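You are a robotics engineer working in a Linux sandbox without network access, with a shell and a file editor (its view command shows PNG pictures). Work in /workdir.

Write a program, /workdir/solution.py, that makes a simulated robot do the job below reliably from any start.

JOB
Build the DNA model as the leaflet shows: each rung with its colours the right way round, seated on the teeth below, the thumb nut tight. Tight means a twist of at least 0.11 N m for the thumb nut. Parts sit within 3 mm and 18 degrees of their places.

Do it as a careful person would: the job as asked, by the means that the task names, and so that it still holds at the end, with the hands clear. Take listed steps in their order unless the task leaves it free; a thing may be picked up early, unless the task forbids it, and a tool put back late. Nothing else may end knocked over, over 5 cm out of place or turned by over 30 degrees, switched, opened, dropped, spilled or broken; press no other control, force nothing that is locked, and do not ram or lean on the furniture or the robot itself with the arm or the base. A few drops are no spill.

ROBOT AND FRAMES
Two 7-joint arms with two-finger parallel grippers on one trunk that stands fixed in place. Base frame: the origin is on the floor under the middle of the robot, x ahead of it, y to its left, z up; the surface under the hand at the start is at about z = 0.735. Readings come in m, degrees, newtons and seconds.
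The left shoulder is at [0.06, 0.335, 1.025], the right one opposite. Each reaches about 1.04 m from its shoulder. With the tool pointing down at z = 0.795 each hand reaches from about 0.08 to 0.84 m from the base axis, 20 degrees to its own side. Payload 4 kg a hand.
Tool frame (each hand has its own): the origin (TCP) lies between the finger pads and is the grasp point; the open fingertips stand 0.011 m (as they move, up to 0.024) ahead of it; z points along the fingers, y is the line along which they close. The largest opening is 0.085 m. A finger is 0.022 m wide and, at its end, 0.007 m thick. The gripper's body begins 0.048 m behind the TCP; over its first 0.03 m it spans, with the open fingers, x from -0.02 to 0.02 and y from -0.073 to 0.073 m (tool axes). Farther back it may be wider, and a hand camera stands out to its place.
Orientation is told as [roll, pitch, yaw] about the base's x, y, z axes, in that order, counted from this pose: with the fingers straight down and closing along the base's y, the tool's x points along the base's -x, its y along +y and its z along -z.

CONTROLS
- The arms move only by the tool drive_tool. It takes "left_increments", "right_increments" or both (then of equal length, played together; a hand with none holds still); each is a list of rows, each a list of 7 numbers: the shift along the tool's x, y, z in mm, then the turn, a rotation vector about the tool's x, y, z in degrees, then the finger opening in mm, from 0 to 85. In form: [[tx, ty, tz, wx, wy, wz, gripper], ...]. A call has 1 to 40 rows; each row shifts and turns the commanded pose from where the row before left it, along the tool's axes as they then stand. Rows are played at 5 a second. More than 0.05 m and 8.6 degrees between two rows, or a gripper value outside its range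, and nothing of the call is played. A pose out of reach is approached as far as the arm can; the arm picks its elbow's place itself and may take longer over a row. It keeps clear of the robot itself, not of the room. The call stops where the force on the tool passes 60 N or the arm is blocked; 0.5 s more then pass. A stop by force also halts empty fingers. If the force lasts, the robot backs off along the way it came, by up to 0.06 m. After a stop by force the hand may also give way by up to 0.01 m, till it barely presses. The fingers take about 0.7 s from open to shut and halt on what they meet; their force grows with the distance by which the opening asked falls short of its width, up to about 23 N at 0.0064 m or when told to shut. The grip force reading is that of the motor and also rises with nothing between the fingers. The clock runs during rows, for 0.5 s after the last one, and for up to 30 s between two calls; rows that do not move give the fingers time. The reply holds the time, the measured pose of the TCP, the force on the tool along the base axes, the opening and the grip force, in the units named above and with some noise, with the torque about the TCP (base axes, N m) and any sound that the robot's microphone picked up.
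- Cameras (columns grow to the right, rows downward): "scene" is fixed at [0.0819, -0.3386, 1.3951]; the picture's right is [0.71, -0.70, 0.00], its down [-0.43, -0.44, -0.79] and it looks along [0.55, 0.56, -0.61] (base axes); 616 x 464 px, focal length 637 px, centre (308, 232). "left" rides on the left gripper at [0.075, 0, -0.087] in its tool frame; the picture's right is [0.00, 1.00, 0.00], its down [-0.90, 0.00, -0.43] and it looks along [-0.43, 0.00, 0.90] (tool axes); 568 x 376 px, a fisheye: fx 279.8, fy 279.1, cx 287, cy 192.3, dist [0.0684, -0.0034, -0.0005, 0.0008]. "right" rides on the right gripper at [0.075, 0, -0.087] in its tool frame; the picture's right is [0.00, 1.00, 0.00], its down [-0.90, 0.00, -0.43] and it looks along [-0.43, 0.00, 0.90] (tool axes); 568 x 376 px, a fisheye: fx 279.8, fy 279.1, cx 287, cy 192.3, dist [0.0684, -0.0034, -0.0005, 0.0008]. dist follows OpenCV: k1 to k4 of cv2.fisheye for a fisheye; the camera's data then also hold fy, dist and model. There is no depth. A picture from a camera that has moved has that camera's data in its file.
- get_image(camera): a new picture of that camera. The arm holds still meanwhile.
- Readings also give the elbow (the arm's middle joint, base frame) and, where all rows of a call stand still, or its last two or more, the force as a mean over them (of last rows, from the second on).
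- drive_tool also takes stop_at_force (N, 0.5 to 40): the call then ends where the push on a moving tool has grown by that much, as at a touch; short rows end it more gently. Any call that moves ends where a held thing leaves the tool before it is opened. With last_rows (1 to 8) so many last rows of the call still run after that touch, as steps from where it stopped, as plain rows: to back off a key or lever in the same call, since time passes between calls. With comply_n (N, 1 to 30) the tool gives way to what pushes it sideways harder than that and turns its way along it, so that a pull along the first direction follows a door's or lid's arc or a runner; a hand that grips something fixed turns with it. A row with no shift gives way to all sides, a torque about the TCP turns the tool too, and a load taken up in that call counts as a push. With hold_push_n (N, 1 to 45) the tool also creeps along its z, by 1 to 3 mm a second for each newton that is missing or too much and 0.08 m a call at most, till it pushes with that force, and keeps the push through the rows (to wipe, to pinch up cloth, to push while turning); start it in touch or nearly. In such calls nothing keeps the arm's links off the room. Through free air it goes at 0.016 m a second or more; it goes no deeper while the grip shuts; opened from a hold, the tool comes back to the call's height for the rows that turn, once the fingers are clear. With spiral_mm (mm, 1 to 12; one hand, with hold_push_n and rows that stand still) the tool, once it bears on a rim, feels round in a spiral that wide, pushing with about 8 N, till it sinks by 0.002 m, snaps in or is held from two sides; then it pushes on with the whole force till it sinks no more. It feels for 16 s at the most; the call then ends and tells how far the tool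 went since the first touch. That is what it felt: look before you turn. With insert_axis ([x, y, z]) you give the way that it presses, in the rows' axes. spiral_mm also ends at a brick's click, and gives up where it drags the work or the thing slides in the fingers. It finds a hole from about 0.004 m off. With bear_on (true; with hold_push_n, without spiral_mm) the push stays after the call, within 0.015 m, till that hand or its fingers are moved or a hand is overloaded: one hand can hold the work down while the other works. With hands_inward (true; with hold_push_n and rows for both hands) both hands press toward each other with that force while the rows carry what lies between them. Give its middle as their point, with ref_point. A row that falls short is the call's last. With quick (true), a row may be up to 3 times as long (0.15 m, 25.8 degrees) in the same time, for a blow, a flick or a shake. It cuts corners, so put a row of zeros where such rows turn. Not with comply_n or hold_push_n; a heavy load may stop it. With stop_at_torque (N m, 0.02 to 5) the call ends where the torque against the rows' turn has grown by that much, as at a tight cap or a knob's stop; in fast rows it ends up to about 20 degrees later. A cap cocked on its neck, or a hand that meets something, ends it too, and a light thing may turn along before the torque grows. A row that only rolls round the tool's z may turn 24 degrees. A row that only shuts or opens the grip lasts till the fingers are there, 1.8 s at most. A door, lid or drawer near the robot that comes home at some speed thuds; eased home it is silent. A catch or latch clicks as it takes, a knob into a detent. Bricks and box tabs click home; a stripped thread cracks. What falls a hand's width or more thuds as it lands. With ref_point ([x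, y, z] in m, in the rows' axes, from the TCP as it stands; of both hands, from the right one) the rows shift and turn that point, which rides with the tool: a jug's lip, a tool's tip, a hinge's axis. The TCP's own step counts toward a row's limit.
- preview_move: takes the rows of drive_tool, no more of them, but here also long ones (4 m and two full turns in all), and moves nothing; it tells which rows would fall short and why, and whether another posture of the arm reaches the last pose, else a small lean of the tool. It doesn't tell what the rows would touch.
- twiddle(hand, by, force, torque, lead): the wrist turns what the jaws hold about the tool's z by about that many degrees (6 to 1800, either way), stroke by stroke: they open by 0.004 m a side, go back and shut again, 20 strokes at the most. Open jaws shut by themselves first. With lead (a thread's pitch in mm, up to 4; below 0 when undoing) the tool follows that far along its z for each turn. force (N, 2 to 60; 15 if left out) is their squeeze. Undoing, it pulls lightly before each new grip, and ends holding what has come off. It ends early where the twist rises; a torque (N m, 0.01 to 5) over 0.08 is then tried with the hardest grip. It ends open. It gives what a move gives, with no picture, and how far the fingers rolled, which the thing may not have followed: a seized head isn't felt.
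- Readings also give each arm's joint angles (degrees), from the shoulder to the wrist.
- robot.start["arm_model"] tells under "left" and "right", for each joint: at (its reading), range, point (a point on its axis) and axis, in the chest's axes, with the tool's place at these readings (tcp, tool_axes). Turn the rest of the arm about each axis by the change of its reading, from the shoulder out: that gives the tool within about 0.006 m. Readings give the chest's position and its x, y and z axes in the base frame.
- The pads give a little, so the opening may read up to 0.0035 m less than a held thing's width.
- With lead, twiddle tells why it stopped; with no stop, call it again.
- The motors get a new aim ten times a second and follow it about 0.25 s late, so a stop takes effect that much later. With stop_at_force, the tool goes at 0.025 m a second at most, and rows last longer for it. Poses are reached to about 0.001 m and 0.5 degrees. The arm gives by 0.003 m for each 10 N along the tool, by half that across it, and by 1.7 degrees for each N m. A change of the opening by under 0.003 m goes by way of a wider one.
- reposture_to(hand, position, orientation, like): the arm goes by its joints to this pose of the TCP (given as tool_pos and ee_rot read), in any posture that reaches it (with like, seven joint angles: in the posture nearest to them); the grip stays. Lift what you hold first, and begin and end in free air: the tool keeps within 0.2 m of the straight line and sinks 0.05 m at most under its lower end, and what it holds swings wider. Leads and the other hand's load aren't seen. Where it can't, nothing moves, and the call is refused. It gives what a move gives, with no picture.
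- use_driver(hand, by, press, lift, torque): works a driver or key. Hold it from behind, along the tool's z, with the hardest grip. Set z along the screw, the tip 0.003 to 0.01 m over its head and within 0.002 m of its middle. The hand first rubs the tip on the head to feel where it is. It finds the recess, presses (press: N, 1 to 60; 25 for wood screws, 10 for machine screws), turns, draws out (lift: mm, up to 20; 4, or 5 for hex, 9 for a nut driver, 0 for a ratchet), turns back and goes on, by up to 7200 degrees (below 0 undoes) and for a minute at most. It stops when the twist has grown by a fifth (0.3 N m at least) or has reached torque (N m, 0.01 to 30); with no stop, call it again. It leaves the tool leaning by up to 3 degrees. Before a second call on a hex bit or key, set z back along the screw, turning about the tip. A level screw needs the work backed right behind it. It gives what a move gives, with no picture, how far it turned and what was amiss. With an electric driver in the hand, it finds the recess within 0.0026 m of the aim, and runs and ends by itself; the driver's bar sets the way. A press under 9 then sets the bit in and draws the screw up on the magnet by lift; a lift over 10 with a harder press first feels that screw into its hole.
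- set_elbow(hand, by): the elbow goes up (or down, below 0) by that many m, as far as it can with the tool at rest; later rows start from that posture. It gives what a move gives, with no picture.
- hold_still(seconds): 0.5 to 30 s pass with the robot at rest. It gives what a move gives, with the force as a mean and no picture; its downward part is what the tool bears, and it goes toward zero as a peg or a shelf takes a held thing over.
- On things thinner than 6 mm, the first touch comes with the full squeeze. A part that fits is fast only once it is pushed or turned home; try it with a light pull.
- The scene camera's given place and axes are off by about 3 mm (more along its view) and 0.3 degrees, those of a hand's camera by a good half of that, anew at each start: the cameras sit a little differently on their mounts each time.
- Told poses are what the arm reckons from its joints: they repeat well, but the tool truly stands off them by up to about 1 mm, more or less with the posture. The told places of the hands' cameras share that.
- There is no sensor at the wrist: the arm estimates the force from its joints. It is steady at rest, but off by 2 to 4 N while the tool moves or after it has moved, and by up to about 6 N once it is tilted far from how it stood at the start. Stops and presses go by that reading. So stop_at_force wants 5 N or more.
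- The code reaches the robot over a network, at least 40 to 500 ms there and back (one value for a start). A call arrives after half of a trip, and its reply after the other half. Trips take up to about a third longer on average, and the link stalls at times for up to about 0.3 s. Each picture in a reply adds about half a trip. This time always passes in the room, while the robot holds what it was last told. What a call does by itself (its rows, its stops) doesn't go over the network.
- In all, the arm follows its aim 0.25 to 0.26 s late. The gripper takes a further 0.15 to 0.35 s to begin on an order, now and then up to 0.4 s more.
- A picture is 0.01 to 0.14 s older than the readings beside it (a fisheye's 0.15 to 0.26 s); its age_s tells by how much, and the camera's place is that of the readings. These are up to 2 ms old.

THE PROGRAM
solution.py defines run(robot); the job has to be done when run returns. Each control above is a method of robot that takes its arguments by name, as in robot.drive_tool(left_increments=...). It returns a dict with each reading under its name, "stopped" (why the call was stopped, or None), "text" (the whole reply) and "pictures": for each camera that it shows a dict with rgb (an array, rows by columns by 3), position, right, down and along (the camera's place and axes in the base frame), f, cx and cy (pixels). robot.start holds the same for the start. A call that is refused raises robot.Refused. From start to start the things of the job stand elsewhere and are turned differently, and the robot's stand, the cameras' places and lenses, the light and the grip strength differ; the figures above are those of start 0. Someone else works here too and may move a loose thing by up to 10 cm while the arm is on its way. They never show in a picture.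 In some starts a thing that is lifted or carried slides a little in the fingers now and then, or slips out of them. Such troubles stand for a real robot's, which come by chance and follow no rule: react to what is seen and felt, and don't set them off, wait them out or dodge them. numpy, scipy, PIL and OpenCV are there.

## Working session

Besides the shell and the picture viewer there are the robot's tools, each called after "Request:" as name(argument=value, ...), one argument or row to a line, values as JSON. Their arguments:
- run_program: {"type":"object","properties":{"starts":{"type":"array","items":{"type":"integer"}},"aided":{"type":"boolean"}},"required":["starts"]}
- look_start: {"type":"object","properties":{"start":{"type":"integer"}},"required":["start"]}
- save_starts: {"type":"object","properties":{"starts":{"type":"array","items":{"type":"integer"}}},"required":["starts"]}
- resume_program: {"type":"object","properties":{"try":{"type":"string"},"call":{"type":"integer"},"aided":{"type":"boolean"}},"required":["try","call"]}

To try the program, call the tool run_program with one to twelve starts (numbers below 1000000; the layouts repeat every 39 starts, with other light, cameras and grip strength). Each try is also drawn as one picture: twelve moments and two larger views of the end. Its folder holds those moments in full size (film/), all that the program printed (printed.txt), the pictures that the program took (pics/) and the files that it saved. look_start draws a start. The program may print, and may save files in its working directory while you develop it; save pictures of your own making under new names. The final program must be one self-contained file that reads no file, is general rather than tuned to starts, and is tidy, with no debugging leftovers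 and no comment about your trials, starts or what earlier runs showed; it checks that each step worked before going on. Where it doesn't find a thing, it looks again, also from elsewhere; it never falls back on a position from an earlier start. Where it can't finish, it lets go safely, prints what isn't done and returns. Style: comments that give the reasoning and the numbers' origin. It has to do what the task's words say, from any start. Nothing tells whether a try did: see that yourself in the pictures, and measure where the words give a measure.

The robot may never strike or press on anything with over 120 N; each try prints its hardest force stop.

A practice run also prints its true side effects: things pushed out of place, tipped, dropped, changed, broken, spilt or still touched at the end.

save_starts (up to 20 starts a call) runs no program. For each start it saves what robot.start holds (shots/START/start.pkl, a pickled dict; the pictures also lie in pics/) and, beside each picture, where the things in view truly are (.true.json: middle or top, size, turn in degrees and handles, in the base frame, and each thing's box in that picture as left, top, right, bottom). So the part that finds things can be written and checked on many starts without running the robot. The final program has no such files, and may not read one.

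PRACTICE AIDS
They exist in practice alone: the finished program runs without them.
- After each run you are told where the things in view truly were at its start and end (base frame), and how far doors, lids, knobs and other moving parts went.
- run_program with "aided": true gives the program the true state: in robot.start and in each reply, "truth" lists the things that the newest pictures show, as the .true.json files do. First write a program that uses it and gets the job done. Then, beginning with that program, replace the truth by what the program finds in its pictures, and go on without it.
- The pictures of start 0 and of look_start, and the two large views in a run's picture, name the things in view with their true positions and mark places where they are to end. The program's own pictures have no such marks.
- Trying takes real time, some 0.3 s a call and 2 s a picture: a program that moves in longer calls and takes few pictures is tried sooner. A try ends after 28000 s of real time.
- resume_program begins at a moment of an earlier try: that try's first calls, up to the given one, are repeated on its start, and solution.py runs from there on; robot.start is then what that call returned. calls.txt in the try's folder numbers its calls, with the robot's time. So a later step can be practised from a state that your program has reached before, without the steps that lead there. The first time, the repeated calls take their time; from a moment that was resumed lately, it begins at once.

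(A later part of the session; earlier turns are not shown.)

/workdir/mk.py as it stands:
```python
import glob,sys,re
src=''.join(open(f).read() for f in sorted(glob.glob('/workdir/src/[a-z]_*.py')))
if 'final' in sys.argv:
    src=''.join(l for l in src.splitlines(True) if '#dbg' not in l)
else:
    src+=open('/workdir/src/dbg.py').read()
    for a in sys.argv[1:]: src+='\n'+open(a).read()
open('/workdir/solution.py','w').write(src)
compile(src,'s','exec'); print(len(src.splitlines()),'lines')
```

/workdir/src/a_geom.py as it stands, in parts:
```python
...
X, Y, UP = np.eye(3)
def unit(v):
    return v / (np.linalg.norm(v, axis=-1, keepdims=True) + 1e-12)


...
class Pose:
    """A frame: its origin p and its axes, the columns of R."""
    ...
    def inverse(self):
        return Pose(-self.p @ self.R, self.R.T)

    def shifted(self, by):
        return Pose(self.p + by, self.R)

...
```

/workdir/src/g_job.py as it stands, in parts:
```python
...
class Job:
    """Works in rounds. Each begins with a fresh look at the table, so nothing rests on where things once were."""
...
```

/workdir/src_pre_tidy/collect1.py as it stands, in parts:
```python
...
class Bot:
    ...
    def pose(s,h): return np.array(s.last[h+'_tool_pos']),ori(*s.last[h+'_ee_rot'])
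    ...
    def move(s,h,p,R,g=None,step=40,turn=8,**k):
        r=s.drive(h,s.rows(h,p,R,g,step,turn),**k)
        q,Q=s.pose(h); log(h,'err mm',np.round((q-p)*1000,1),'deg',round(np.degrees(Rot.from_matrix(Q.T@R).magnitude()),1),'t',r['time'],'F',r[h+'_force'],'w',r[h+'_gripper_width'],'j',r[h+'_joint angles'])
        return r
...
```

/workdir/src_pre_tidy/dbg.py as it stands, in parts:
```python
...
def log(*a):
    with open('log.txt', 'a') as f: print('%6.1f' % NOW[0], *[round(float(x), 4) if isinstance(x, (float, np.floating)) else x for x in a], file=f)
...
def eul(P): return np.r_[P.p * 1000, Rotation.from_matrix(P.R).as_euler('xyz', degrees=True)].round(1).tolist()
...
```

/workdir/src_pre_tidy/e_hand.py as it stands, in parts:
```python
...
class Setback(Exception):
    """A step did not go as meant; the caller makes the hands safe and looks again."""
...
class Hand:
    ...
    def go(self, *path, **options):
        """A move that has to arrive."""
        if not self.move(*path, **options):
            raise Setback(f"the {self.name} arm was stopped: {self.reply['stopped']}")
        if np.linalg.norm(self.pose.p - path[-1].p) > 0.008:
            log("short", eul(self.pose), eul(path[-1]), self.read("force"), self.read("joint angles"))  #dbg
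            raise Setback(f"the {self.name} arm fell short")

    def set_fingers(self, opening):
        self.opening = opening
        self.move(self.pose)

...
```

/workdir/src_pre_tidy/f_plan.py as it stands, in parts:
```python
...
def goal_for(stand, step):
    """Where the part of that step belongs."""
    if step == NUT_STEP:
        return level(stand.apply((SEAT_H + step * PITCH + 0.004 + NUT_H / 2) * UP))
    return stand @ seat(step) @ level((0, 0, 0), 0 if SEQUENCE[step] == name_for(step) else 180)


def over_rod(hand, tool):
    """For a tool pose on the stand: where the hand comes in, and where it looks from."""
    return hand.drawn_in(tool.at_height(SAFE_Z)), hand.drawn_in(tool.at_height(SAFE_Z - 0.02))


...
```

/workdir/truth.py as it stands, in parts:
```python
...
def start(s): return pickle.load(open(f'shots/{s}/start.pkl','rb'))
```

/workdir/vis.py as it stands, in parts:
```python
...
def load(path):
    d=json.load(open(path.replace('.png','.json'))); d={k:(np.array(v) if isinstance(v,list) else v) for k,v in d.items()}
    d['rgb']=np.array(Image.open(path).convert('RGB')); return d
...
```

View /workdir/runs/019_start6/film.png

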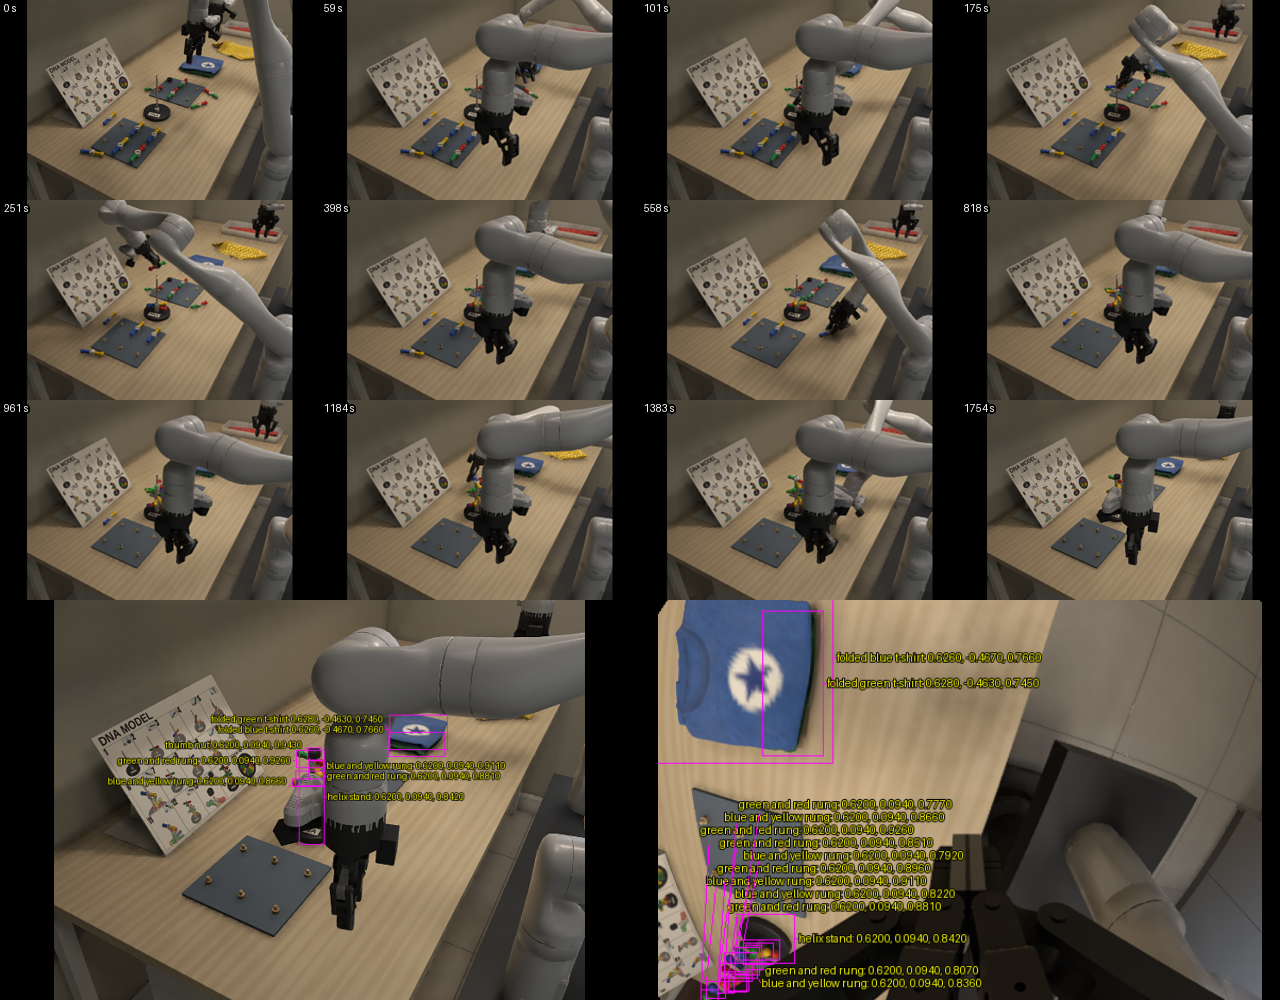

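```bash
cd /workdir && grep -E "carry|^ *[0-9.]+ (way|===)" runs/019_start7/log.txt | cut -c1-140 | head -70; grep -B12 -A3 "1115.3 stopped" runs/019_start7/log.txt | cut -c1-200; grep -B8 -A6 "closed on nothing" runs/019_start6/log.txt | cut -c1-220
```

```text
   0.0 === step 0 round 0 cpu 1
  46.0 way right direct 0.76 [662.4, -31.8, 761.3, -0.0, 0.1, -91.4] [11.1, -1.6, 18.9, 180.0, 36.0, -8.0]
  77.2 carry low
 110.5 === step 1 round 0 cpu 9
 156.0 way left direct 0.71 [575.4, 430.3, 759.0, -0.0, -0.6, -89.7] [-11.1, 1.6, 18.9, 180.0, 36.0, 172.0]
 187.7 carry low
 219.6 === step 2 round 0 cpu 16
 252.6 way left direct 0.71 [490.2, 430.2, 758.5, 0.0, 0.6, -89.9] [11.1, -1.6, 18.9, 180.0, 36.0, -8.0]
 283.2 carry low
 316.1 === step 3 round 0 cpu 26
 343.4 way left direct 0.3 [706.1, 289.9, 750.0, 0.0, -6.5, 178.9] [11.1, -1.6, 18.9, 180.0, 36.0, -8.0]
 371.4 carry low
 425.2 === step 4 round 0 cpu 33
 452.4 way left direct 0.7 [575.7, 306.5, 758.7, -0.0, -0.6, -89.7] [-11.1, 1.6, 18.9, 180.0, 36.0, 172.0]
 483.8 carry low
 511.5 === step 5 round 0 cpu 40
 543.1 way left direct 0.79 [578.5, -28.9, 760.6, -0.0, -1.0, -91.4] [-11.1, 1.6, 18.9, 180.0, 36.0, 172.0]
 577.4 carry high
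 612.4 === step 6 round 0 cpu 46
 640.5 way left FERRY 0.74 [490.7, 306.0, 757.9, -0.0, -1.6, -90.0] [4.6, -0.0, 20.0, 180.0, -15.0, 180.0]
 673.4 carry low
 691.2 === step 6 round 1 cpu 52
 718.1 way left direct 0.37 [373.1, 50.1, 746.3, 0.0, 2.7, -4.9] [11.1, -1.6, 18.9, 180.0, 36.0, -8.0]
 749.3 carry high
 779.0 === step 7 round 0 cpu 60
 811.0 way left direct 0.77 [574.7, -153.9, 760.1, -0.0, 1.6, -90.8] [-11.1, 1.6, 18.9, 180.0, 36.0, 172.0]
 847.9 carry high
 886.0 === step 8 round 0 cpu 71
 915.4 way right direct 0.28 [498.4, -198.1, 752.2, -0.0, -0.8, -111.3] [-11.1, 1.6, 18.9, 180.0, 36.0, 172.0]
 939.1 carry low
 967.8 === step 9 round 0 cpu 78
1000.3 way left FERRY 0.06 [656.9, 498.2, 744.5, 0.0, -0.1, 177.2] [-42.2, 0.0, 18.7, 180.0, -15.0, 180.0]
1029.8 carry high
1049.6 === step 9 round 1 cpu 86
1083.1 way left direct 0.66 [371.5, 50.8, 750.3, -0.0, -0.4, -120.3] [11.1, -1.6, 18.9, 180.0, 36.0, -8.0]
1109.7 carry high
1118.3 === step 9 round 2 cpu 90
1142.5 way left direct 0.29 [440.4, 345.6, 750.0, 0.2, -5.1, -9.2] [11.1, -1.6, 18.9, 180.0, 36.0, -8.0]
1161.2 way left FERRY 0.78 [442.7, 346.3, 748.1, 0.1, -5.6, -9.0] [-42.2, 0.0, 18.7, 180.0, -15.0, 180.0]
1183.1 carry low
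1217.7 carry low
1230.9 === step 9 round 3 cpu 97
1267.3 way left direct 0.78 [378.4, 52.0, 748.9, 0.0, 3.8, 63.3] [-11.1, 1.6, 18.9, 180.0, 36.0, 172.0]
1296.8 carry high
1327.8 === step 10 round 0 cpu 103
1358.4 way right direct 0.3 [493.0, -26.9, 759.9, -0.0, 0.5, -91.3] [11.1, -1.6, 18.9, 180.0, 36.0, -8.0]
1386.0 carry low
1411.8 === step 11 round 0 cpu 109
1454.9 way right FERRY 0.74 [662.3, -155.8, 754.8, -0.2, -0.6, 0.0] [-3.9, 3.9, 22.5, 180.0, 18.0, 135.0]
1478.3 carry low
1488.7 === step 11 round 1 cpu 115
1521.2 way left direct 0.8 [375.9, 49.6, 742.9, -0.6, 0.4, -0.0] [0.0, 0.0, 20.3, 180.0, 0.0, 0.0]
1553.6 carry high
1577.4 === step 11 round 2 cpu 121
1029.8 set down [374.0, 50.0, 744.5, 0.0, 0.0, -120.0] [395.1, 86.5, 763.2, 180.0, -15.0, 60.0]
1029.8 carry high
1046.8 down [0.6, -0.2, 0.9, 0.3, -0.2, -0.3] [0.8 0.4 0.1]
1049.6 === step 9 round 1 cpu 86
1072.8 park left [ -99.3   47.9 -109.3  104.    44.6   94.4  101.6]
1083.1 survey 130 [510.0, 155.2, 735.0, 0.0, 0.0, -82.2] yrn
1083.1 way left direct 0.66 [371.5, 50.8, 750.3, -0.0, -0.4, -120.3] [11.1, -1.6, 18.9, 180.0, 36.0, -8.0]
1091.6 park right [ -83.9   54.8 -123.1  112.1   44.   100.7   78.8]
1101.2 examine 132 yellow [373.6, 50.2, 743.3, -0.0, -0.5, -120.2] 0 0.81 [ 2.1 -0.6 -7. ] TRUE blue and  d=[0.6, -0.8, -1.7] yaw -120.0 tilt 0
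1101.2 grip True [11.1, -1.6, 18.9, 180.0, 36.0, -8.0]
1107.1 closed 0.0216 31.6 [-0.9 -0.4 -1.4]
1109.7 carry high
1115.3 stopped left stopped in row 15 (left hand): the held thing left the tool; the commanded pose is now the measured one [383.4, 406.0, 1030.3, -179.8, -0.2, -58.3] [-0.4  0.1 -1.9]
1115.3 SETBACK the left arm was stopped: stopped in row 15 (left hand): the held thing left the tool; the commanded pose is now the measured one
1118.3 park left [-67.1   5.  -26.2 104.9   2.3  70.3  92.2]
1118.3 === step 9 round 2 cpu 90
1196.8 === step 10 round 1 cpu 90
1203.2 park right [-105.9   27.4 -107.3  112.2   26.5   77.7   31.1]
1216.9 park left [-106.1   33.5  -97.5  104.6   33.8   81.6  117.4]
1228.0 survey 153 [619.3, 92.2, 735.0, 0.0, 0.0, -173.5] rn
1228.0 way right direct 0.71 [424.0, 99.3, 744.4, 0.0, -0.5, 149.9] [11.1, -1.6, 18.9, 180.0, 36.0, -8.0]
1244.9 examine 155 red [424.7, 100.4, 744.2, 0.0, -0.4, 149.8] 0 0.72 [ 0.8  1.1 -0.2] TRUE green and d=[-1.3, 0.4, -0.8] yaw 150.0 tilt 0
1244.9 grip True [11.1, -1.6, 18.9, 180.0, 36.0, -8.0]
1250.7 closed 0.0 24.9 [-0.1  0.3 -0.5]
1250.7 SETBACK the fingers closed on nothing
1258.2 park right [-77.8  -3.6 -47.2 111.9  -3.   70.7  69.4]
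1258.2 === step 10 round 2 cpu 98
1271.3 park left [-103.7   39.5 -102.3  104.2   38.5   86.3  111.3]
1282.4 survey 161 [619.7, 93.5, 735.0, 0.0, 0.0, -173.1] rn
1282.4 way right direct 0.17 [352.6, 99.6, 744.4, 0.0, 0.1, 145.6] [11.1, -1.6, 18.9, 180.0, 36.0, -8.0]
1295.7 examine 163 red [353.6, 100.2, 744.4, 0.0, -0.3, 145.8] 0 0.73 [1.  0.6 0. ] TRUE green and d=[-1.4, 1.2, -0.6] yaw 146.0 tilt 0
```

```bash
cd /workdir && python st1.py 018 016 | cut -c1-200; grep -h SETBACK runs/018_*/log.txt | cut -c8-70 | sed 's/row [0-9]*//' | sort | uniq -c | sort -rn
```

```text
016_start2 862.2 after 11s [ 0.379 -0.152  1.031] [((0.35, -0.049, 0.745), 0, 107)]
016_start2 1062.1 after 13s [0.382 0.391 1.03 ] [((0.376, 0.382, 0.745), 180, 10)]
016_start2 1224.1 after 3s [ 0.313 -0.159  0.79 ] [((0.286, -0.15, 0.745), 180, 29)]
016_start21 1315.2 after 7s [ 0.38 -0.15  1.03] [((0.466, -0.074, 0.754), 91, 115)]
016_start21 1571.6 after 8s [0.381 0.39  1.029] [((0.325, 0.449, 0.745), 0, 81)]
016_start21 1735.1 after 11s [0.38  0.39  1.031] [((0.395, 0.383, 0.745), 0, 17)]
016_start21 2062.6 after 4s [0. 0. 0.] [((0.271, 0.295, 0.745), 0, 401)]
016_start21 2063.5 after 5s [0.266 0.406 1.016] [((0.271, 0.295, 0.745), 0, 112)]
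016_start21 2227.4 after 8s [0.382 0.39  1.031] [((0.345, 0.377, 0.745), 180, 39)]
016_start22 892.0 after 8s [ 0.38  -0.149  1.03 ] [((0.465, -0.122, 0.748), 145, 89)]
016_start26 840.4 after 3s [ 0.298 -0.139  0.789] [((0.303, -0.137, 0.745), 180, 6)]
016_start33 1001.1 after 7s [ 0.421 -0.104  1.026] [((0.378, -0.04, 0.746), 90, 77)]
016_start33 1930.4 after 12s [ 0.407 -0.087  1.016] [((0.337, 0.028, 0.745), 0, 134)]
018_start2 348.4 after 8s [0.384 0.394 1.03 ] [((0.44, 0.469, 0.749), 123, 94)]
018_start2 1268.9 after 10s [0.384 0.394 1.028] [((0.414, 0.464, 0.746), 90, 76)]
018_start2 1661.8 after 7s [0.384 0.394 1.031] [((0.416, 0.392, 0.746), 90, 32)]
018_start2 2012.4 after 6s [0.69  0.346 1.014] [((0.797, 0.347, 0.746), 90, 107)]
018_start21 174.4 after 23s [0. 0. 0.] [((0.46, 0.239, 0.777), 0, 518)]
018_start22 716.1 after 7s [0.385 0.392 1.028] [((0.426, 0.404, 0.745), 180, 43)]
018_start22 1085.4 after 10s [0.393 0.329 1.027] [((0.41, 0.372, 0.745), 0, 46)]
018_start26 74.0 after 3s [0.487 0.412 0.806] []
018_start26 336.0 after 5s [0.49  0.46  1.016] [((0.281, 0.539, 0.745), 0, 223)]
018_start26 644.0 after 18s [0.378 0.02  1.023] [((0.385, -0.098, 0.745), 0, 118)]
018_start26 1212.4 after 17s [0.368 0.136 0.892] [((0.449, 0.144, 0.746), 90, 81)]
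018_start26 1633.2 after 10s [0.357 0.149 1.01 ] [((0.363, 0.003, 0.745), 0, 146)]
018_start28 1098.5 after 17s [0.405 0.227 0.917] [((0.384, 0.155, 0.745), 0, 75)]
      6 SETBACK the left arm was stopped: stopped in  (left hand)
      3 SETBACK the right arm was stopped: stopped in  (right han
      2 SETBACK the left arm was stopped on its way up: stopped in 
      2 SETBACK the left arm fell short
      2 SETBACK the fingers closed on nothing
      1 SETBACK the part slipped
      1 SETBACK the part has slid in the fingers
      1 SETBACK the left arm was stopped: stopped in  (left hand):
```

```bash
cd /workdir && cat > src/xfault.py <<'E'
_run = run
def run(robot):
    rng = np.random.default_rng(int(abs(np.sum(robot.start['left_joint angles']) * 1000) + np.asarray(robot.start['pictures']['scene']['rgb']).sum()))
    steps = list(rng.choice(11, 4, replace=False)) + [11]
    kinds = list(rng.permutation(list('CCD') + [rng.choice(list('ABM'))])) + [rng.choice(list('BCD'))]
    plan = dict(zip(map(int, steps), map(str, kinds)))
    log('PLAN', plan)
    def drop(job, kind):
        hand = job.load.hand
        del plan[job.built]
        log('FAULT', kind, job.built, eul(hand.pose @ job.load.grip.inverse()), eul(job.scene.stand))
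        hand.set_fingers(0.04)
        hand.move(hand.pose, rest=4)
        raise Setback('FAULT the part slipped')
    sight, come, lower = Job.sight, Job.come_down_to, Job.lower
    def f_sight(job):
        kind, hand = plan.get(job.built), job.load.hand
        if kind == 'C':
            _, over = over_rod(hand, goal_for(job.scene.stand, job.built) @ job.load.grip)
            hand.go(over @ Pose([0, rng.uniform(-0.04, 0.04), 0])); drop(job, kind)
        if kind == 'D':
            hand.go(hand.pose.shifted(unit(hand.home - hand.pose.p) * rng.uniform(0.04, 0.12))); drop(job, kind)
        return sight(job)
    def f_come(job, hand, tool):
        come(job, hand, tool)
        if job.load and plan.get(job.built) == 'B': drop(job, 'B')
    def f_lower(job, hand, seated):
        kind = plan.get(job.built)
        if job.load and kind in ('A', 'M'):
            z = (seated @ job.load.grip.inverse()).p[2]
            aim = 0.939 if kind == 'A' else rng.uniform(z + 0.008, 0.94)
            hand.move(seated.shifted((aim - z) * UP), pace=0.005, stop_at_force=12); drop(job, kind)
        return lower(job, hand, seated)
    Job.sight, Job.come_down_to, Job.lower = f_sight, f_come, f_lower
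    _run(robot)
E
python mk.py src/xfault.py
```

```text
1902 lines
```

Request:
run_program(
  starts=[117,40,42,44,8,9,10,50,51,13,15,16],
  aided=true,
)

```text
start 117: the program ran to its end; ended at 2353 s after 1325 calls; force stops 0; side effects: none; picture: runs/020_start117/film.png
truly, at the start (base frame, m): helix stand middle [0.588, 0.179, 0.842], turned 9.0 degrees; green and red rung middle [0.481, 0.541, 0.745], turned -141.0 degrees; blue and yellow rung middle [0.709, 0.5, 0.761], turned -91.0 degrees; green and red rung middle [0.626, 0.014, 0.761], turned -94.0 degrees; blue and yellow rung middle [0.538, 0.378, 0.761], turned -91.0 degrees; blue and yellow rung middle [0.708, 0.376, 0.761], turned -91.0 degrees; green and red rung middle [0.617, -0.11, 0.761], turned -94.0 degrees; blue and yellow rung middle [0.624, 0.501, 0.761], turned -91.0 degrees; green and red rung middle [0.541, 0.02, 0.761], turned -94.0 degrees; green and red rung middle [0.711, 0.007, 0.761], turned -94.0 degrees; blue and yellow rung middle [0.623, 0.377, 0.761], turned -91.0 degrees; green and red rung middle [0.532, -0.104, 0.761], turned -94.0 degrees; thumb nut middle [0.702, -0.116, 0.758], turned -94.0 degrees; folded blue t-shirt middle [0.626, -0.367, 0.766], turned -89.0 degrees; folded green t-shirt middle [0.628, -0.363, 0.745], turned -91.0 degrees; rung board middle [0.621, -0.048, 0.747], turned -94.0 degrees
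truly, at the end (base frame, m): helix stand middle [0.61, 0.181, 0.842], turned 10.0 degrees; green and red rung middle [0.61, 0.181, 0.881], turned 72.0 degrees; blue and yellow rung middle [0.61, 0.181, 0.866], turned -143.0 degrees; green and red rung middle [0.626, 0.014, 0.761], turned -94.0 degrees; blue and yellow rung middle [0.597, 0.206, 0.765], turned 8.0 degrees; blue and yellow rung middle [0.61, 0.181, 0.836], turned -33.0 degrees; green and red rung middle [0.61, 0.181, 0.851], turned -178.0 degrees; blue and yellow rung middle [0.61, 0.181, 0.821], turned -66.0 degrees; green and red rung middle [0.61, 0.181, 0.896], turned 106.0 degrees; green and red rung middle [0.61, 0.181, 0.806], turned -101.0 degrees; blue and yellow rung middle [0.61, 0.181, 0.791], turned 44.0 degrees; green and red rung middle [0.61, 0.181, 0.776], turned 10.0 degrees; thumb nut middle [0.702, -0.116, 0.758], turned -94.0 degrees; folded blue t-shirt middle [0.626, -0.367, 0.766], turned -89.0 degrees; folded green t-shirt middle [0.628, -0.363, 0.745], turned -91.0 degrees
Not done: 9 of 11 rungs are on and the nut is not tight, because FAULT the part slipped.

start 40: the program ran to its end; ended at 2756 s after 1239 calls; force stops 0; side effects: none; picture: runs/020_start40/film.png
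truly, at the start (base frame, m): helix stand middle [0.65, 0.141, 0.842], turned 176.0 degrees; green and red rung middle [0.44, 0.454, 0.745], turned 78.0 degrees; blue and yellow rung middle [0.667, 0.45, 0.756], turned 18.0 degrees; green and red rung middle [0.575, -0.028, 0.761], turned -90.0 degrees; blue and yellow rung middle [0.49, 0.308, 0.761], turned -90.0 degrees; blue and yellow rung middle [0.66, 0.308, 0.761], turned -90.0 degrees; green and red rung middle [0.575, -0.152, 0.761], turned -90.0 degrees; blue and yellow rung middle [0.518, 0.454, 0.753], turned -81.0 degrees; green and red rung middle [0.412, 0.0, 0.745], turned 117.0 degrees; green and red rung middle [0.66, -0.028, 0.761], turned -90.0 degrees; blue and yellow rung middle [0.575, 0.308, 0.761], turned -90.0 degrees; green and red rung middle [0.467, -0.217, 0.746], turned 135.0 degrees; thumb nut middle [0.647, -0.123, 0.75], turned 12.0 degrees; rung board middle [0.575, 0.37, 0.747], turned -90.0 degrees; folded blue t-shirt middle [0.576, -0.417, 0.766], turned -89.0 degrees; rung board middle [0.575, -0.09, 0.747], turned -90.0 degrees
truly, at the end (base frame, m): helix stand middle [0.65, 0.141, 0.842], turned 176.0 degrees; green and red rung middle [0.65, 0.142, 0.926], turned 160.0 degrees; blue and yellow rung middle [0.65, 0.142, 0.866], turned 22.0 degrees; green and red rung middle [0.65, 0.142, 0.881], turned -123.0 degrees; blue and yellow rung middle [0.65, 0.142, 0.911], turned 125.0 degrees; blue and yellow rung middle [0.65, 0.141, 0.836], turned 136.0 degrees; green and red rung middle [0.65, 0.141, 0.806], turned 66.0 degrees; blue and yellow rung middle [0.65, 0.141, 0.821], turned 101.0 degrees; green and red rung middle [0.65, 0.141, 0.851], turned -11.0 degrees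; green and red rung middle [0.65, 0.141, 0.777], turned 176.0 degrees; blue and yellow rung middle [0.65, 0.141, 0.792], turned -149.0 degrees; green and red rung middle [0.65, 0.142, 0.896], turned -88.0 degrees; thumb nut middle [0.65, 0.141, 0.943], turned -177.0 degrees; folded blue t-shirt middle [0.576, -0.417, 0.766], turned -89.0 degrees; folded green t-shirt middle [0.578, -0.413, 0.745], turned -91.0 degrees; rung board middle [0.575, 0.37, 0.747], turned -90.0 degrees

start 42: the program ran to its end; ended at 3125 s after 1737 calls; force stops 0; side effects: dna knob on the floor; picture: runs/020_start42/film.png
truly, at the start (base frame, m): helix stand middle [0.629, 0.106, 0.842], turned 176.0 degrees; green and red rung middle [0.59, 0.382, 0.761], turned -90.0 degrees; blue and yellow rung middle [0.761, 0.414, 0.753], turned 151.0 degrees; green and red rung middle [0.677, -0.083, 0.761], turned -90.0 degrees; blue and yellow rung middle [0.59, 0.258, 0.761], turned -90.0 degrees; blue and yellow rung middle [0.797, 0.252, 0.751], turned -136.0 degrees; green and red rung middle [0.678, -0.207, 0.761], turned -90.0 degrees; blue and yellow rung middle [0.675, 0.382, 0.761], turned -90.0 degrees; green and red rung middle [0.592, -0.084, 0.761], turned -90.0 degrees; green and red rung middle [0.762, -0.083, 0.761], turned -90.0 degrees; blue and yellow rung middle [0.675, 0.258, 0.761], turned -90.0 degrees; green and red rung middle [0.593, -0.208, 0.761], turned -90.0 degrees; thumb nut middle [0.763, -0.207, 0.758], turned -90.0 degrees; rung board middle [0.675, 0.32, 0.747], turned -90.0 degrees; folded blue t-shirt middle [0.676, -0.467, 0.766], turned -89.0 degrees; rung board middle [0.678, -0.145, 0.747], turned -90.0 degrees
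truly, at the end (base frame, m): helix stand middle [0.629, 0.106, 0.842], turned 176.0 degrees; green and red rung middle [0.63, 0.106, 0.851], turned -12.0 degrees; blue and yellow rung middle [0.63, 0.106, 0.821], turned 98.0 degrees; green and red rung middle [0.63, 0.106, 0.777], turned 175.0 degrees; blue and yellow rung middle [0.63, 0.106, 0.836], turned 133.0 degrees; blue and yellow rung middle [0.629, 0.106, 0.911], turned 126.0 degrees; green and red rung middle [0.629, 0.106, 0.926], turned 160.0 degrees; blue and yellow rung middle [0.63, 0.106, 0.791], turned -151.0 degrees; green and red rung middle [0.63, 0.106, 0.881], turned -122.0 degrees; green and red rung middle [0.629, 0.106, 0.896], turned -88.0 degrees; blue and yellow rung middle [0.63, 0.106, 0.866], turned 23.0 degrees; green and red rung middle [0.63, 0.106, 0.806], turned 64.0 degrees; thumb nut middle [0.577, 1.142, 0.015], turned -83.0 degrees
Not done: 11 of 11 rungs are on and the nut is not tight, because no hand can get at the next part.

start 44: the program ran to its end; ended at 2508 s after 1423 calls; force stops 0; side effects: dna knob on the floor; picture: runs/020_start44/film.png
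truly, at the start (base frame, m): helix stand middle [0.642, 0.092, 0.842], turned 62.0 degrees; green and red rung middle [0.54, 0.382, 0.761], turned -90.0 degrees; blue and yellow rung middle [0.711, 0.454, 0.748], turned 90.0 degrees; green and red rung middle [0.625, -0.078, 0.761], turned -90.0 degrees; blue and yellow rung middle [0.516, 0.248, 0.753], turned -15.0 degrees; blue and yellow rung middle [0.71, 0.258, 0.761], turned -90.0 degrees; green and red rung middle [0.625, -0.202, 0.761], turned -90.0 degrees; blue and yellow rung middle [0.625, 0.382, 0.761], turned -90.0 degrees; green and red rung middle [0.488, -0.077, 0.748], turned 38.0 degrees; green and red rung middle [0.71, -0.078, 0.761], turned -90.0 degrees; blue and yellow rung middle [0.625, 0.258, 0.761], turned -90.0 degrees; green and red rung middle [0.494, -0.261, 0.746], turned -45.0 degrees; thumb nut middle [0.71, -0.202, 0.758], turned -90.0 degrees; rung board middle [0.625, -0.14, 0.747], turned -90.0 degrees; rung board middle [0.625, 0.32, 0.747], turned -90.0 degrees; folded blue t-shirt middle [0.626, -0.467, 0.766], turned -89.0 degrees
truly, at the end (base frame, m): helix stand middle [0.642, 0.092, 0.842], turned 61.0 degrees; green and red rung middle [0.642, 0.092, 0.777], turned 61.0 degrees; blue and yellow rung middle [0.642, 0.092, 0.821], turned -13.0 degrees; green and red rung middle [0.642, 0.092, 0.926], turned 48.0 degrees; blue and yellow rung middle [0.642, 0.092, 0.836], turned 22.0 degrees; blue and yellow rung middle [0.642, 0.092, 0.866], turned -89.0 degrees; green and red rung middle [0.642, 0.092, 0.851], turned -123.0 degrees; blue and yellow rung middle [0.642, 0.092, 0.791], turned 96.0 degrees; green and red rung middle [0.642, 0.092, 0.806], turned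 -49.0 degrees; green and red rung middle [0.642, 0.092, 0.896], turned 159.0 degrees; blue and yellow rung middle [0.642, 0.092, 0.911], turned 13.0 degrees; green and red rung middle [0.642, 0.092, 0.881], turned 126.0 degrees; folded blue t-shirt middle [0.626, -0.467, 0.766], turned -89.0 degrees; folded green t-shirt middle [0.628, -0.463, 0.745], turned -91.0 degrees
Not done: 11 of 11 rungs are on and the nut is not tight, because no hand can get at the next part.

start 8: the program ran to its end; ended at 2812 s after 1330 calls; force stops 0; side effects: none; picture: runs/020_start8/film.png
truly, at the start (base frame, m): helix stand middle [0.679, 0.137, 0.842], turned -12.0 degrees; green and red rung middle [0.54, 0.432, 0.761], turned -90.0 degrees; blue and yellow rung middle [0.725, 0.442, 0.756], turned -37.0 degrees; green and red rung middle [0.625, -0.028, 0.761], turned -90.0 degrees; blue and yellow rung middle [0.54, 0.308, 0.761], turned -90.0 degrees; blue and yellow rung middle [0.795, 0.295, 0.745], turned 110.0 degrees; green and red rung middle [0.626, -0.121, 0.753], turned 0.0 degrees; blue and yellow rung middle [0.625, 0.432, 0.761], turned -90.0 degrees; green and red rung middle [0.497, -0.019, 0.748], turned 42.0 degrees; green and red rung middle [0.761, -0.04, 0.748], turned -149.0 degrees; blue and yellow rung middle [0.625, 0.308, 0.761], turned -90.0 degrees; green and red rung middle [0.494, -0.206, 0.745], turned -86.0 degrees; thumb nut middle [0.73, -0.197, 0.75], turned -131.0 degrees; rung board middle [0.625, 0.37, 0.747], turned -90.0 degrees; rung board middle [0.625, -0.09, 0.747], turned -90.0 degrees; folded blue t-shirt middle [0.626, -0.417, 0.766], turned -89.0 degrees
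truly, at the end (base frame, m): helix stand middle [0.591, 0.137, 0.842], turned -11.0 degrees; green and red rung middle [0.599, 0.158, 0.765], turned -1.0 degrees; blue and yellow rung middle [0.591, 0.138, 0.866], turned -161.0 degrees; green and red rung middle [0.591, 0.138, 0.881], turned 53.0 degrees; blue and yellow rung middle [0.591, 0.137, 0.792], turned 25.0 degrees; blue and yellow rung middle [0.591, 0.138, 0.911], turned -58.0 degrees; green and red rung middle [0.591, 0.137, 0.851], turned 165.0 degrees; blue and yellow rung middle [0.591, 0.137, 0.836], turned -50.0 degrees; green and red rung middle [0.591, 0.138, 0.777], turned -10.0 degrees; green and red rung middle [0.591, 0.137, 0.806], turned -119.0 degrees; blue and yellow rung middle [0.591, 0.137, 0.821], turned -85.0 degrees; green and red rung middle [0.591, 0.138, 0.896], turned 88.0 degrees; thumb nut middle [0.73, -0.197, 0.75], turned -131.0 degrees; folded blue t-shirt middle [0.626, -0.417, 0.766], turned -89.0 degrees; folded green t-shirt middle [0.628, -0.413, 0.745], turned -91.0 degrees
Not done: 10 of 11 rungs are on and the nut is not tight, because no hand can get at the next part.

start 9: the program ran to its end; ended at 4749 s after 1692 calls; force stops 0; side effects: none; picture: runs/020_start9/film.png
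truly, at the start (base frame, m): helix stand middle [0.626, 0.148, 0.842], turned -104.0 degrees; green and red rung middle [0.49, 0.432, 0.761], turned -90.0 degrees; blue and yellow rung middle [0.659, 0.476, 0.753], turned -167.0 degrees; green and red rung middle [0.575, -0.028, 0.761], turned -90.0 degrees; blue and yellow rung middle [0.49, 0.308, 0.761], turned -90.0 degrees; blue and yellow rung middle [0.736, 0.327, 0.745], turned 35.0 degrees; green and red rung middle [0.575, -0.152, 0.761], turned -90.0 degrees; blue and yellow rung middle [0.575, 0.432, 0.761], turned -90.0 degrees; green and red rung middle [0.443, -0.012, 0.748], turned 52.0 degrees; green and red rung middle [0.724, -0.004, 0.745], turned -118.0 degrees; blue and yellow rung middle [0.575, 0.308, 0.761], turned -90.0 degrees; green and red rung middle [0.44, -0.171, 0.748], turned -7.0 degrees; thumb nut middle [0.707, -0.179, 0.742], turned 58.0 degrees; rung board middle [0.575, 0.37, 0.747], turned -90.0 degrees; rung board middle [0.575, -0.09, 0.747], turned -90.0 degrees; folded blue t-shirt middle [0.576, -0.417, 0.766], turned -89.0 degrees
truly, at the end (base frame, m): helix stand middle [0.627, 0.148, 0.842], turned -104.0 degrees; green and red rung middle [0.627, 0.148, 0.881], turned -50.0 degrees; blue and yellow rung middle [0.627, 0.148, 0.836], turned -150.0 degrees; green and red rung middle [0.627, 0.148, 0.806], turned 143.0 degrees; blue and yellow rung middle [0.627, 0.148, 0.866], turned 96.0 degrees; blue and yellow rung middle [0.627, 0.148, 0.791], turned -71.0 degrees; green and red rung middle [0.627, 0.148, 0.776], turned -104.0 degrees; blue and yellow rung middle [0.627, 0.148, 0.821], turned 177.0 degrees; green and red rung middle [0.627, 0.148, 0.896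], turned -17.0 degrees; green and red rung middle [0.627, 0.148, 0.926], turned -130.0 degrees; blue and yellow rung middle [0.627, 0.148, 0.911], turned -164.0 degrees; green and red rung middle [0.627, 0.148, 0.851], turned 63.0 degrees; thumb nut middle [0.627, 0.147, 0.942], turned -66.0 degrees; folded blue t-shirt middle [0.576, -0.417, 0.766], turned -89.0 degrees; folded green t-shirt middle [0.578, -0.413, 0.745], turned -91.0 degrees; rung board middle [0.575, 0.37, 0.747], turned -90.0 degrees
Not done: 11 of 11 rungs are on and the nut is not tight, because the nut does not run down tight.

start 10: the program ran to its end; ended at 2200 s after 1147 calls; force stops 0; side effects: none; picture: runs/020_start10/film.png
truly, at the start (base frame, m): helix stand middle [0.545, 0.196, 0.842], turned 160.0 degrees; green and red rung middle [0.49, 0.502, 0.761], turned -93.0 degrees; blue and yellow rung middle [0.671, 0.532, 0.753], turned 101.0 degrees; green and red rung middle [0.571, 0.013, 0.761], turned -87.0 degrees; blue and yellow rung middle [0.484, 0.378, 0.761], turned -93.0 degrees; blue and yellow rung middle [0.729, 0.341, 0.745], turned 92.0 degrees; green and red rung middle [0.576, -0.111, 0.761], turned -87.0 degrees; blue and yellow rung middle [0.575, 0.498, 0.761], turned -93.0 degrees; green and red rung middle [0.486, 0.009, 0.761], turned -87.0 degrees; green and red rung middle [0.656, 0.017, 0.761], turned -87.0 degrees; blue and yellow rung middle [0.569, 0.374, 0.761], turned -93.0 degrees; green and red rung middle [0.476, -0.132, 0.753], turned -12.0 degrees; thumb nut middle [0.713, -0.138, 0.742], turned 154.0 degrees; rung board middle [0.574, -0.049, 0.747], turned -87.0 degrees; folded blue t-shirt middle [0.576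, -0.367, 0.766], turned -89.0 degrees; folded green t-shirt middle [0.578, -0.363, 0.745], turned -91.0 degrees
truly, at the end (base frame, m): helix stand middle [0.548, 0.197, 0.842], turned 154.0 degrees; green and red rung middle [0.548, 0.197, 0.776], turned 153.0 degrees; blue and yellow rung middle [0.549, 0.197, 0.866], turned 3.0 degrees; green and red rung middle [0.549, 0.197, 0.896], turned -109.0 degrees; blue and yellow rung middle [0.549, 0.197, 0.821], turned 79.0 degrees; blue and yellow rung middle [0.548, 0.197, 0.911], turned 105.0 degrees; green and red rung middle [0.549, 0.197, 0.851], turned -31.0 degrees; blue and yellow rung middle [0.549, 0.197, 0.791], turned -172.0 degrees; green and red rung middle [0.549, 0.197, 0.881], turned -143.0 degrees; green and red rung middle [0.549, 0.197, 0.806], turned 43.0 degrees; blue and yellow rung middle [0.549, 0.197, 0.836], turned 114.0 degrees; green and red rung middle [0.549, 0.197, 0.926], turned 139.0 degrees; thumb nut middle [0.548, 0.197, 0.943], turned 150.0 degrees; folded blue t-shirt middle [0.576, -0.367, 0.766], turned -89.0 degrees; folded green t-shirt middle [0.578, -0.363, 0.745], turned -91.0 degrees; rung board middle [0.573, 0.436, 0.747], turned -92.0 degrees

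start 50: the program ran to its end; ended at 3305 s after 1512 calls; force stops 0; side effects: dna knob on the floor; picture: runs/020_start50/film.png
truly, at the start (base frame, m): helix stand middle [0.39, 0.145, 0.842], turned 125.0 degrees; green and red rung middle [0.493, 0.458, 0.761], turned -96.0 degrees; blue and yellow rung middle [0.681, 0.503, 0.745], turned 168.0 degrees; green and red rung middle [0.575, -0.028, 0.761], turned -90.0 degrees; blue and yellow rung middle [0.48, 0.335, 0.761], turned -96.0 degrees; blue and yellow rung middle [0.74, 0.306, 0.745], turned 100.0 degrees; green and red rung middle [0.575, -0.152, 0.761], turned -90.0 degrees; blue and yellow rung middle [0.578, 0.449, 0.761], turned -96.0 degrees; green and red rung middle [0.49, -0.028, 0.761], turned -90.0 degrees; green and red rung middle [0.711, -0.028, 0.745], turned 77.0 degrees; blue and yellow rung middle [0.564, 0.325, 0.761], turned -96.0 degrees; green and red rung middle [0.487, -0.202, 0.753], turned -39.0 degrees; thumb nut middle [0.66, -0.152, 0.758], turned -90.0 degrees; rung board middle [0.575, -0.09, 0.747], turned -90.0 degrees; folded blue t-shirt middle [0.575, -0.417, 0.766], turned -89.0 degrees; rung board middle [0.571, 0.387, 0.747], turned -96.0 degrees
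truly, at the end (base frame, m): helix stand middle [0.39, 0.145, 0.842], turned 126.0 degrees; green and red rung middle [0.39, 0.145, 0.806], turned 14.0 degrees; green and red rung middle [0.39, 0.145, 0.776], turned 125.0 degrees; blue and yellow rung middle [0.39, 0.145, 0.791], turned 159.0 degrees; green and red rung middle [0.39, 0.145, 0.851], turned -60.0 degrees; blue and yellow rung middle [0.39, 0.145, 0.836], turned 85.0 degrees; folded blue t-shirt middle [0.575, -0.417, 0.766], turned -89.0 degrees; folded green t-shirt middle [0.578, -0.413, 0.745], turned -91.0 degrees; rung board middle [0.57, 0.387, 0.747], turned -96.0 degrees
Not done: 11 of 11 rungs are on and the nut is not tight, because a part is no longer where it was.

start 51: the program ran to its end; ended at 3460 s after 1575 calls; force stops 0; side effects: none; picture: runs/020_start51/film.png
truly, at the start (base frame, m): helix stand middle [0.426, 0.134, 0.842], turned -27.0 degrees; green and red rung middle [0.438, 0.462, 0.745], turned -109.0 degrees; blue and yellow rung middle [0.682, 0.426, 0.753], turned -152.0 degrees; green and red rung middle [0.579, -0.049, 0.761], turned -94.0 degrees; blue and yellow rung middle [0.49, 0.308, 0.761], turned -90.0 degrees; blue and yellow rung middle [0.715, 0.302, 0.745], turned 106.0 degrees; green and red rung middle [0.587, -0.2, 0.753], turned -107.0 degrees; blue and yellow rung middle [0.559, 0.424, 0.757], turned 142.0 degrees; green and red rung middle [0.437, -0.019, 0.748], turned 158.0 degrees; green and red rung middle [0.664, -0.054, 0.761], turned -94.0 degrees; blue and yellow rung middle [0.575, 0.308, 0.761], turned -90.0 degrees; green and red rung middle [0.439, -0.183, 0.745], turned -80.0 degrees; thumb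 nut middle [0.656, -0.178, 0.758], turned -94.0 degrees; rung board middle [0.575, -0.11, 0.747], turned -94.0 degrees; folded blue t-shirt middle [0.576, -0.417, 0.766], turned -89.0 degrees; rung board middle [0.575, 0.37, 0.747], turned -90.0 degrees
truly, at the end (base frame, m): helix stand middle [0.427, 0.136, 0.842], turned -29.0 degrees; green and red rung middle [0.427, 0.136, 0.896], turned 63.0 degrees; blue and yellow rung middle [0.427, 0.136, 0.822], turned -108.0 degrees; green and red rung middle [0.427, 0.136, 0.807], turned -142.0 degrees; blue and yellow rung middle [0.427, 0.136, 0.836], turned -73.0 degrees; blue and yellow rung middle [0.427, 0.136, 0.911], turned -84.0 degrees; green and red rung middle [0.427, 0.136, 0.881], turned 29.0 degrees; blue and yellow rung middle [0.427, 0.136, 0.866], turned 176.0 degrees; green and red rung middle [0.427, 0.136, 0.851], turned 141.0 degrees; green and red rung middle [0.427, 0.136, 0.777], turned -30.0 degrees; blue and yellow rung middle [0.427, 0.136, 0.792], turned 4.0 degrees; green and red rung middle [0.427, 0.136, 0.926], turned -50.0 degrees; thumb nut middle [0.427, 0.136, 0.943], turned 123.0 degrees; folded blue t-shirt middle [0.576, -0.417, 0.766], turned -89.0 degrees; folded green t-shirt middle [0.578, -0.413, 0.745], turned -91.0 degrees; rung board middle [0.575, 0.367, 0.747], turned -91.0 degrees

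start 13: the program ran to its end; ended at 1095 s after 520 calls; force stops 0; side effects: none; picture: runs/020_start13/film.png
truly, at the start (base frame, m): helix stand middle [0.521, 0.079, 0.842], turned -117.0 degrees; green and red rung middle [0.547, 0.409, 0.753], turned 119.0 degrees; blue and yellow rung middle [0.777, 0.368, 0.745], turned -77.0 degrees; green and red rung middle [0.625, -0.078, 0.761], turned -90.0 degrees; blue and yellow rung middle [0.54, 0.258, 0.761], turned -90.0 degrees; blue and yellow rung middle [0.776, 0.241, 0.748], turned 158.0 degrees; green and red rung middle [0.639, -0.187, 0.753], turned 135.0 degrees; blue and yellow rung middle [0.625, 0.382, 0.761], turned -90.0 degrees; green and red rung middle [0.54, -0.078, 0.761], turned -90.0 degrees; green and red rung middle [0.773, -0.09, 0.745], turned 59.0 degrees; blue and yellow rung middle [0.625, 0.258, 0.761], turned -90.0 degrees; green and red rung middle [0.521, -0.225, 0.753], turned 85.0 degrees; thumb nut middle [0.751, -0.234, 0.747], turned -46.0 degrees; rung board middle [0.625, -0.14, 0.747], turned -90.0 degrees; rung board middle [0.625, 0.32, 0.747], turned -90.0 degrees; folded blue t-shirt middle [0.626, -0.467, 0.766], turned -89.0 degrees
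truly, at the end (base frame, m): helix stand middle [0.521, 0.079, 0.842], turned -117.0 degrees; green and red rung middle [0.547, 0.409, 0.753], turned 119.0 degrees; blue and yellow rung middle [0.777, 0.368, 0.745], turned -77.0 degrees; green and red rung middle [0.503, -0.001, 0.754], turned -138.0 degrees; blue and yellow rung middle [0.521, 0.079, 0.837], turned -159.0 degrees; blue and yellow rung middle [0.521, 0.078, 0.822], turned 167.0 degrees; green and red rung middle [0.639, -0.187, 0.753], turned 135.0 degrees; blue and yellow rung middle [0.521, 0.079, 0.792], turned -82.0 degrees; green and red rung middle [0.521, 0.079, 0.777], turned -117.0 degrees; green and red rung middle [0.329, 0.266, 0.745], turned 47.0 degrees; blue and yellow rung middle [0.625, 0.258, 0.761], turned -90.0 degrees; green and red rung middle [0.521, 0.079, 0.807], turned 133.0 degrees; thumb nut middle [0.751, -0.234, 0.747], turned -45.0 degrees; folded blue t-shirt middle [0.626, -0.467, 0.766], turned -89.0 degrees; folded green t-shirt middle [0.628, -0.463, 0.745], turned -91.0 degrees
Not done: 5 of 11 rungs are on and the nut is not tight, because the left arm cannot reach [0.4  0.22 1.03].

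start 15: the program ran to its end; ended at 2344 s after 1254 calls; force stops 0; side effects: none; picture: runs/020_start15/film.png
truly, at the start (base frame, m): helix stand middle [0.503, 0.146, 0.842], turned -113.0 degrees; green and red rung middle [0.484, 0.447, 0.761], turned -89.0 degrees; blue and yellow rung middle [0.654, 0.449, 0.761], turned -89.0 degrees; green and red rung middle [0.603, -0.039, 0.761], turned -90.0 degrees; blue and yellow rung middle [0.485, 0.323, 0.761], turned -89.0 degrees; blue and yellow rung middle [0.732, 0.298, 0.745], turned 145.0 degrees; green and red rung middle [0.603, -0.163, 0.761], turned -90.0 degrees; blue and yellow rung middle [0.569, 0.448, 0.761], turned -89.0 degrees; green and red rung middle [0.403, -0.001, 0.745], turned -143.0 degrees; green and red rung middle [0.688, -0.039, 0.761], turned -90.0 degrees; blue and yellow rung middle [0.57, 0.324, 0.761], turned -89.0 degrees; green and red rung middle [0.502, -0.199, 0.753], turned 145.0 degrees; thumb nut middle [0.688, -0.163, 0.758], turned -90.0 degrees; rung board middle [0.569, 0.386, 0.747], turned -89.0 degrees; folded blue t-shirt middle [0.576, -0.417, 0.766], turned -89.0 degrees; folded green t-shirt middle [0.578, -0.413, 0.745], turned -91.0 degrees
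truly, at the end (base frame, m): helix stand middle [0.506, 0.138, 0.842], turned -124.0 degrees; green and red rung middle [0.507, 0.138, 0.926], turned -137.0 degrees; blue and yellow rung middle [0.506, 0.138, 0.821], turned 156.0 degrees; green and red rung middle [0.506, 0.138, 0.777], turned -125.0 degrees; blue and yellow rung middle [0.507, 0.138, 0.911], turned -172.0 degrees; blue and yellow rung middle [0.506, 0.138, 0.836], turned -169.0 degrees; green and red rung middle [0.507, 0.138, 0.896], turned -28.0 degrees; blue and yellow rung middle [0.506, 0.138, 0.792], turned -92.0 degrees; green and red rung middle [0.506, 0.138, 0.806], turned 121.0 degrees; green and red rung middle [0.507, 0.138, 0.881], turned -63.0 degrees; blue and yellow rung middle [0.506, 0.138, 0.866], turned 82.0 degrees; green and red rung middle [0.506, 0.138, 0.851], turned 47.0 degrees; thumb nut middle [0.506, 0.138, 0.943], turned -88.0 degrees; folded blue t-shirt middle [0.576, -0.417, 0.766], turned -89.0 degrees; folded green t-shirt middle [0.578, -0.413, 0.745], turned -91.0 degrees; rung board middle [0.57, 0.385, 0.747], turned -89.0 degrees

start 16: the program ran to its end; ended at 4941 s after 1818 calls; force stops 0; side effects: none; picture: runs/020_start16/film.png
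truly, at the start (base frame, m): helix stand middle [0.507, 0.207, 0.842], turned 73.0 degrees; green and red rung middle [0.484, 0.489, 0.761], turned -88.0 degrees; blue and yellow rung middle [0.654, 0.495, 0.761], turned -88.0 degrees; green and red rung middle [0.586, 0.007, 0.761], turned -97.0 degrees; blue and yellow rung middle [0.463, 0.359, 0.753], turned -133.0 degrees; blue and yellow rung middle [0.682, 0.372, 0.753], turned -53.0 degrees; green and red rung middle [0.572, -0.116, 0.761], turned -97.0 degrees; blue and yellow rung middle [0.569, 0.492, 0.761], turned -88.0 degrees; green and red rung middle [0.502, 0.017, 0.761], turned -97.0 degrees; green and red rung middle [0.671, -0.003, 0.761], turned -97.0 degrees; blue and yellow rung middle [0.573, 0.368, 0.761], turned -88.0 degrees; green and red rung middle [0.487, -0.106, 0.761], turned -97.0 degrees; thumb nut middle [0.697, -0.146, 0.746], turned -158.0 degrees; rung board middle [0.579, -0.055, 0.747], turned -97.0 degrees; folded blue t-shirt middle [0.575, -0.367, 0.766], turned -89.0 degrees; folded green t-shirt middle [0.578, -0.363, 0.745], turned -91.0 degrees
truly, at the end (base frame, m): helix stand middle [0.585, 0.161, 0.842], turned 73.0 degrees; green and red rung middle [0.585, 0.161, 0.777], turned 73.0 degrees; blue and yellow rung middle [0.585, 0.161, 0.792], turned 106.0 degrees; green and red rung middle [0.585, 0.161, 0.806], turned -41.0 degrees; blue and yellow rung middle [0.585, 0.161, 0.836], turned 27.0 degrees; blue and yellow rung middle [0.585, 0.161, 0.866], turned -86.0 degrees; green and red rung middle [0.585, 0.161, 0.851], turned -119.0 degrees; blue and yellow rung middle [0.584, 0.161, 0.911], turned 14.0 degrees; green and red rung middle [0.584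, 0.161, 0.881], turned 127.0 degrees; green and red rung middle [0.584, 0.161, 0.896], turned 161.0 degrees; blue and yellow rung middle [0.585, 0.161, 0.821], turned -7.0 degrees; green and red rung middle [0.585, 0.161, 0.926], turned 47.0 degrees; thumb nut middle [0.585, 0.161, 0.943], turned 149.0 degrees; folded blue t-shirt middle [0.575, -0.367, 0.766], turned -89.0 degrees; folded green t-shirt middle [0.578, -0.363, 0.745], turned -91.0 degrees; rung board middle [0.571, 0.43, 0.747], turned -88.0 degrees
Not done: 11 of 11 rungs are on and the nut is not tight, because the nut does not run down tight.
```

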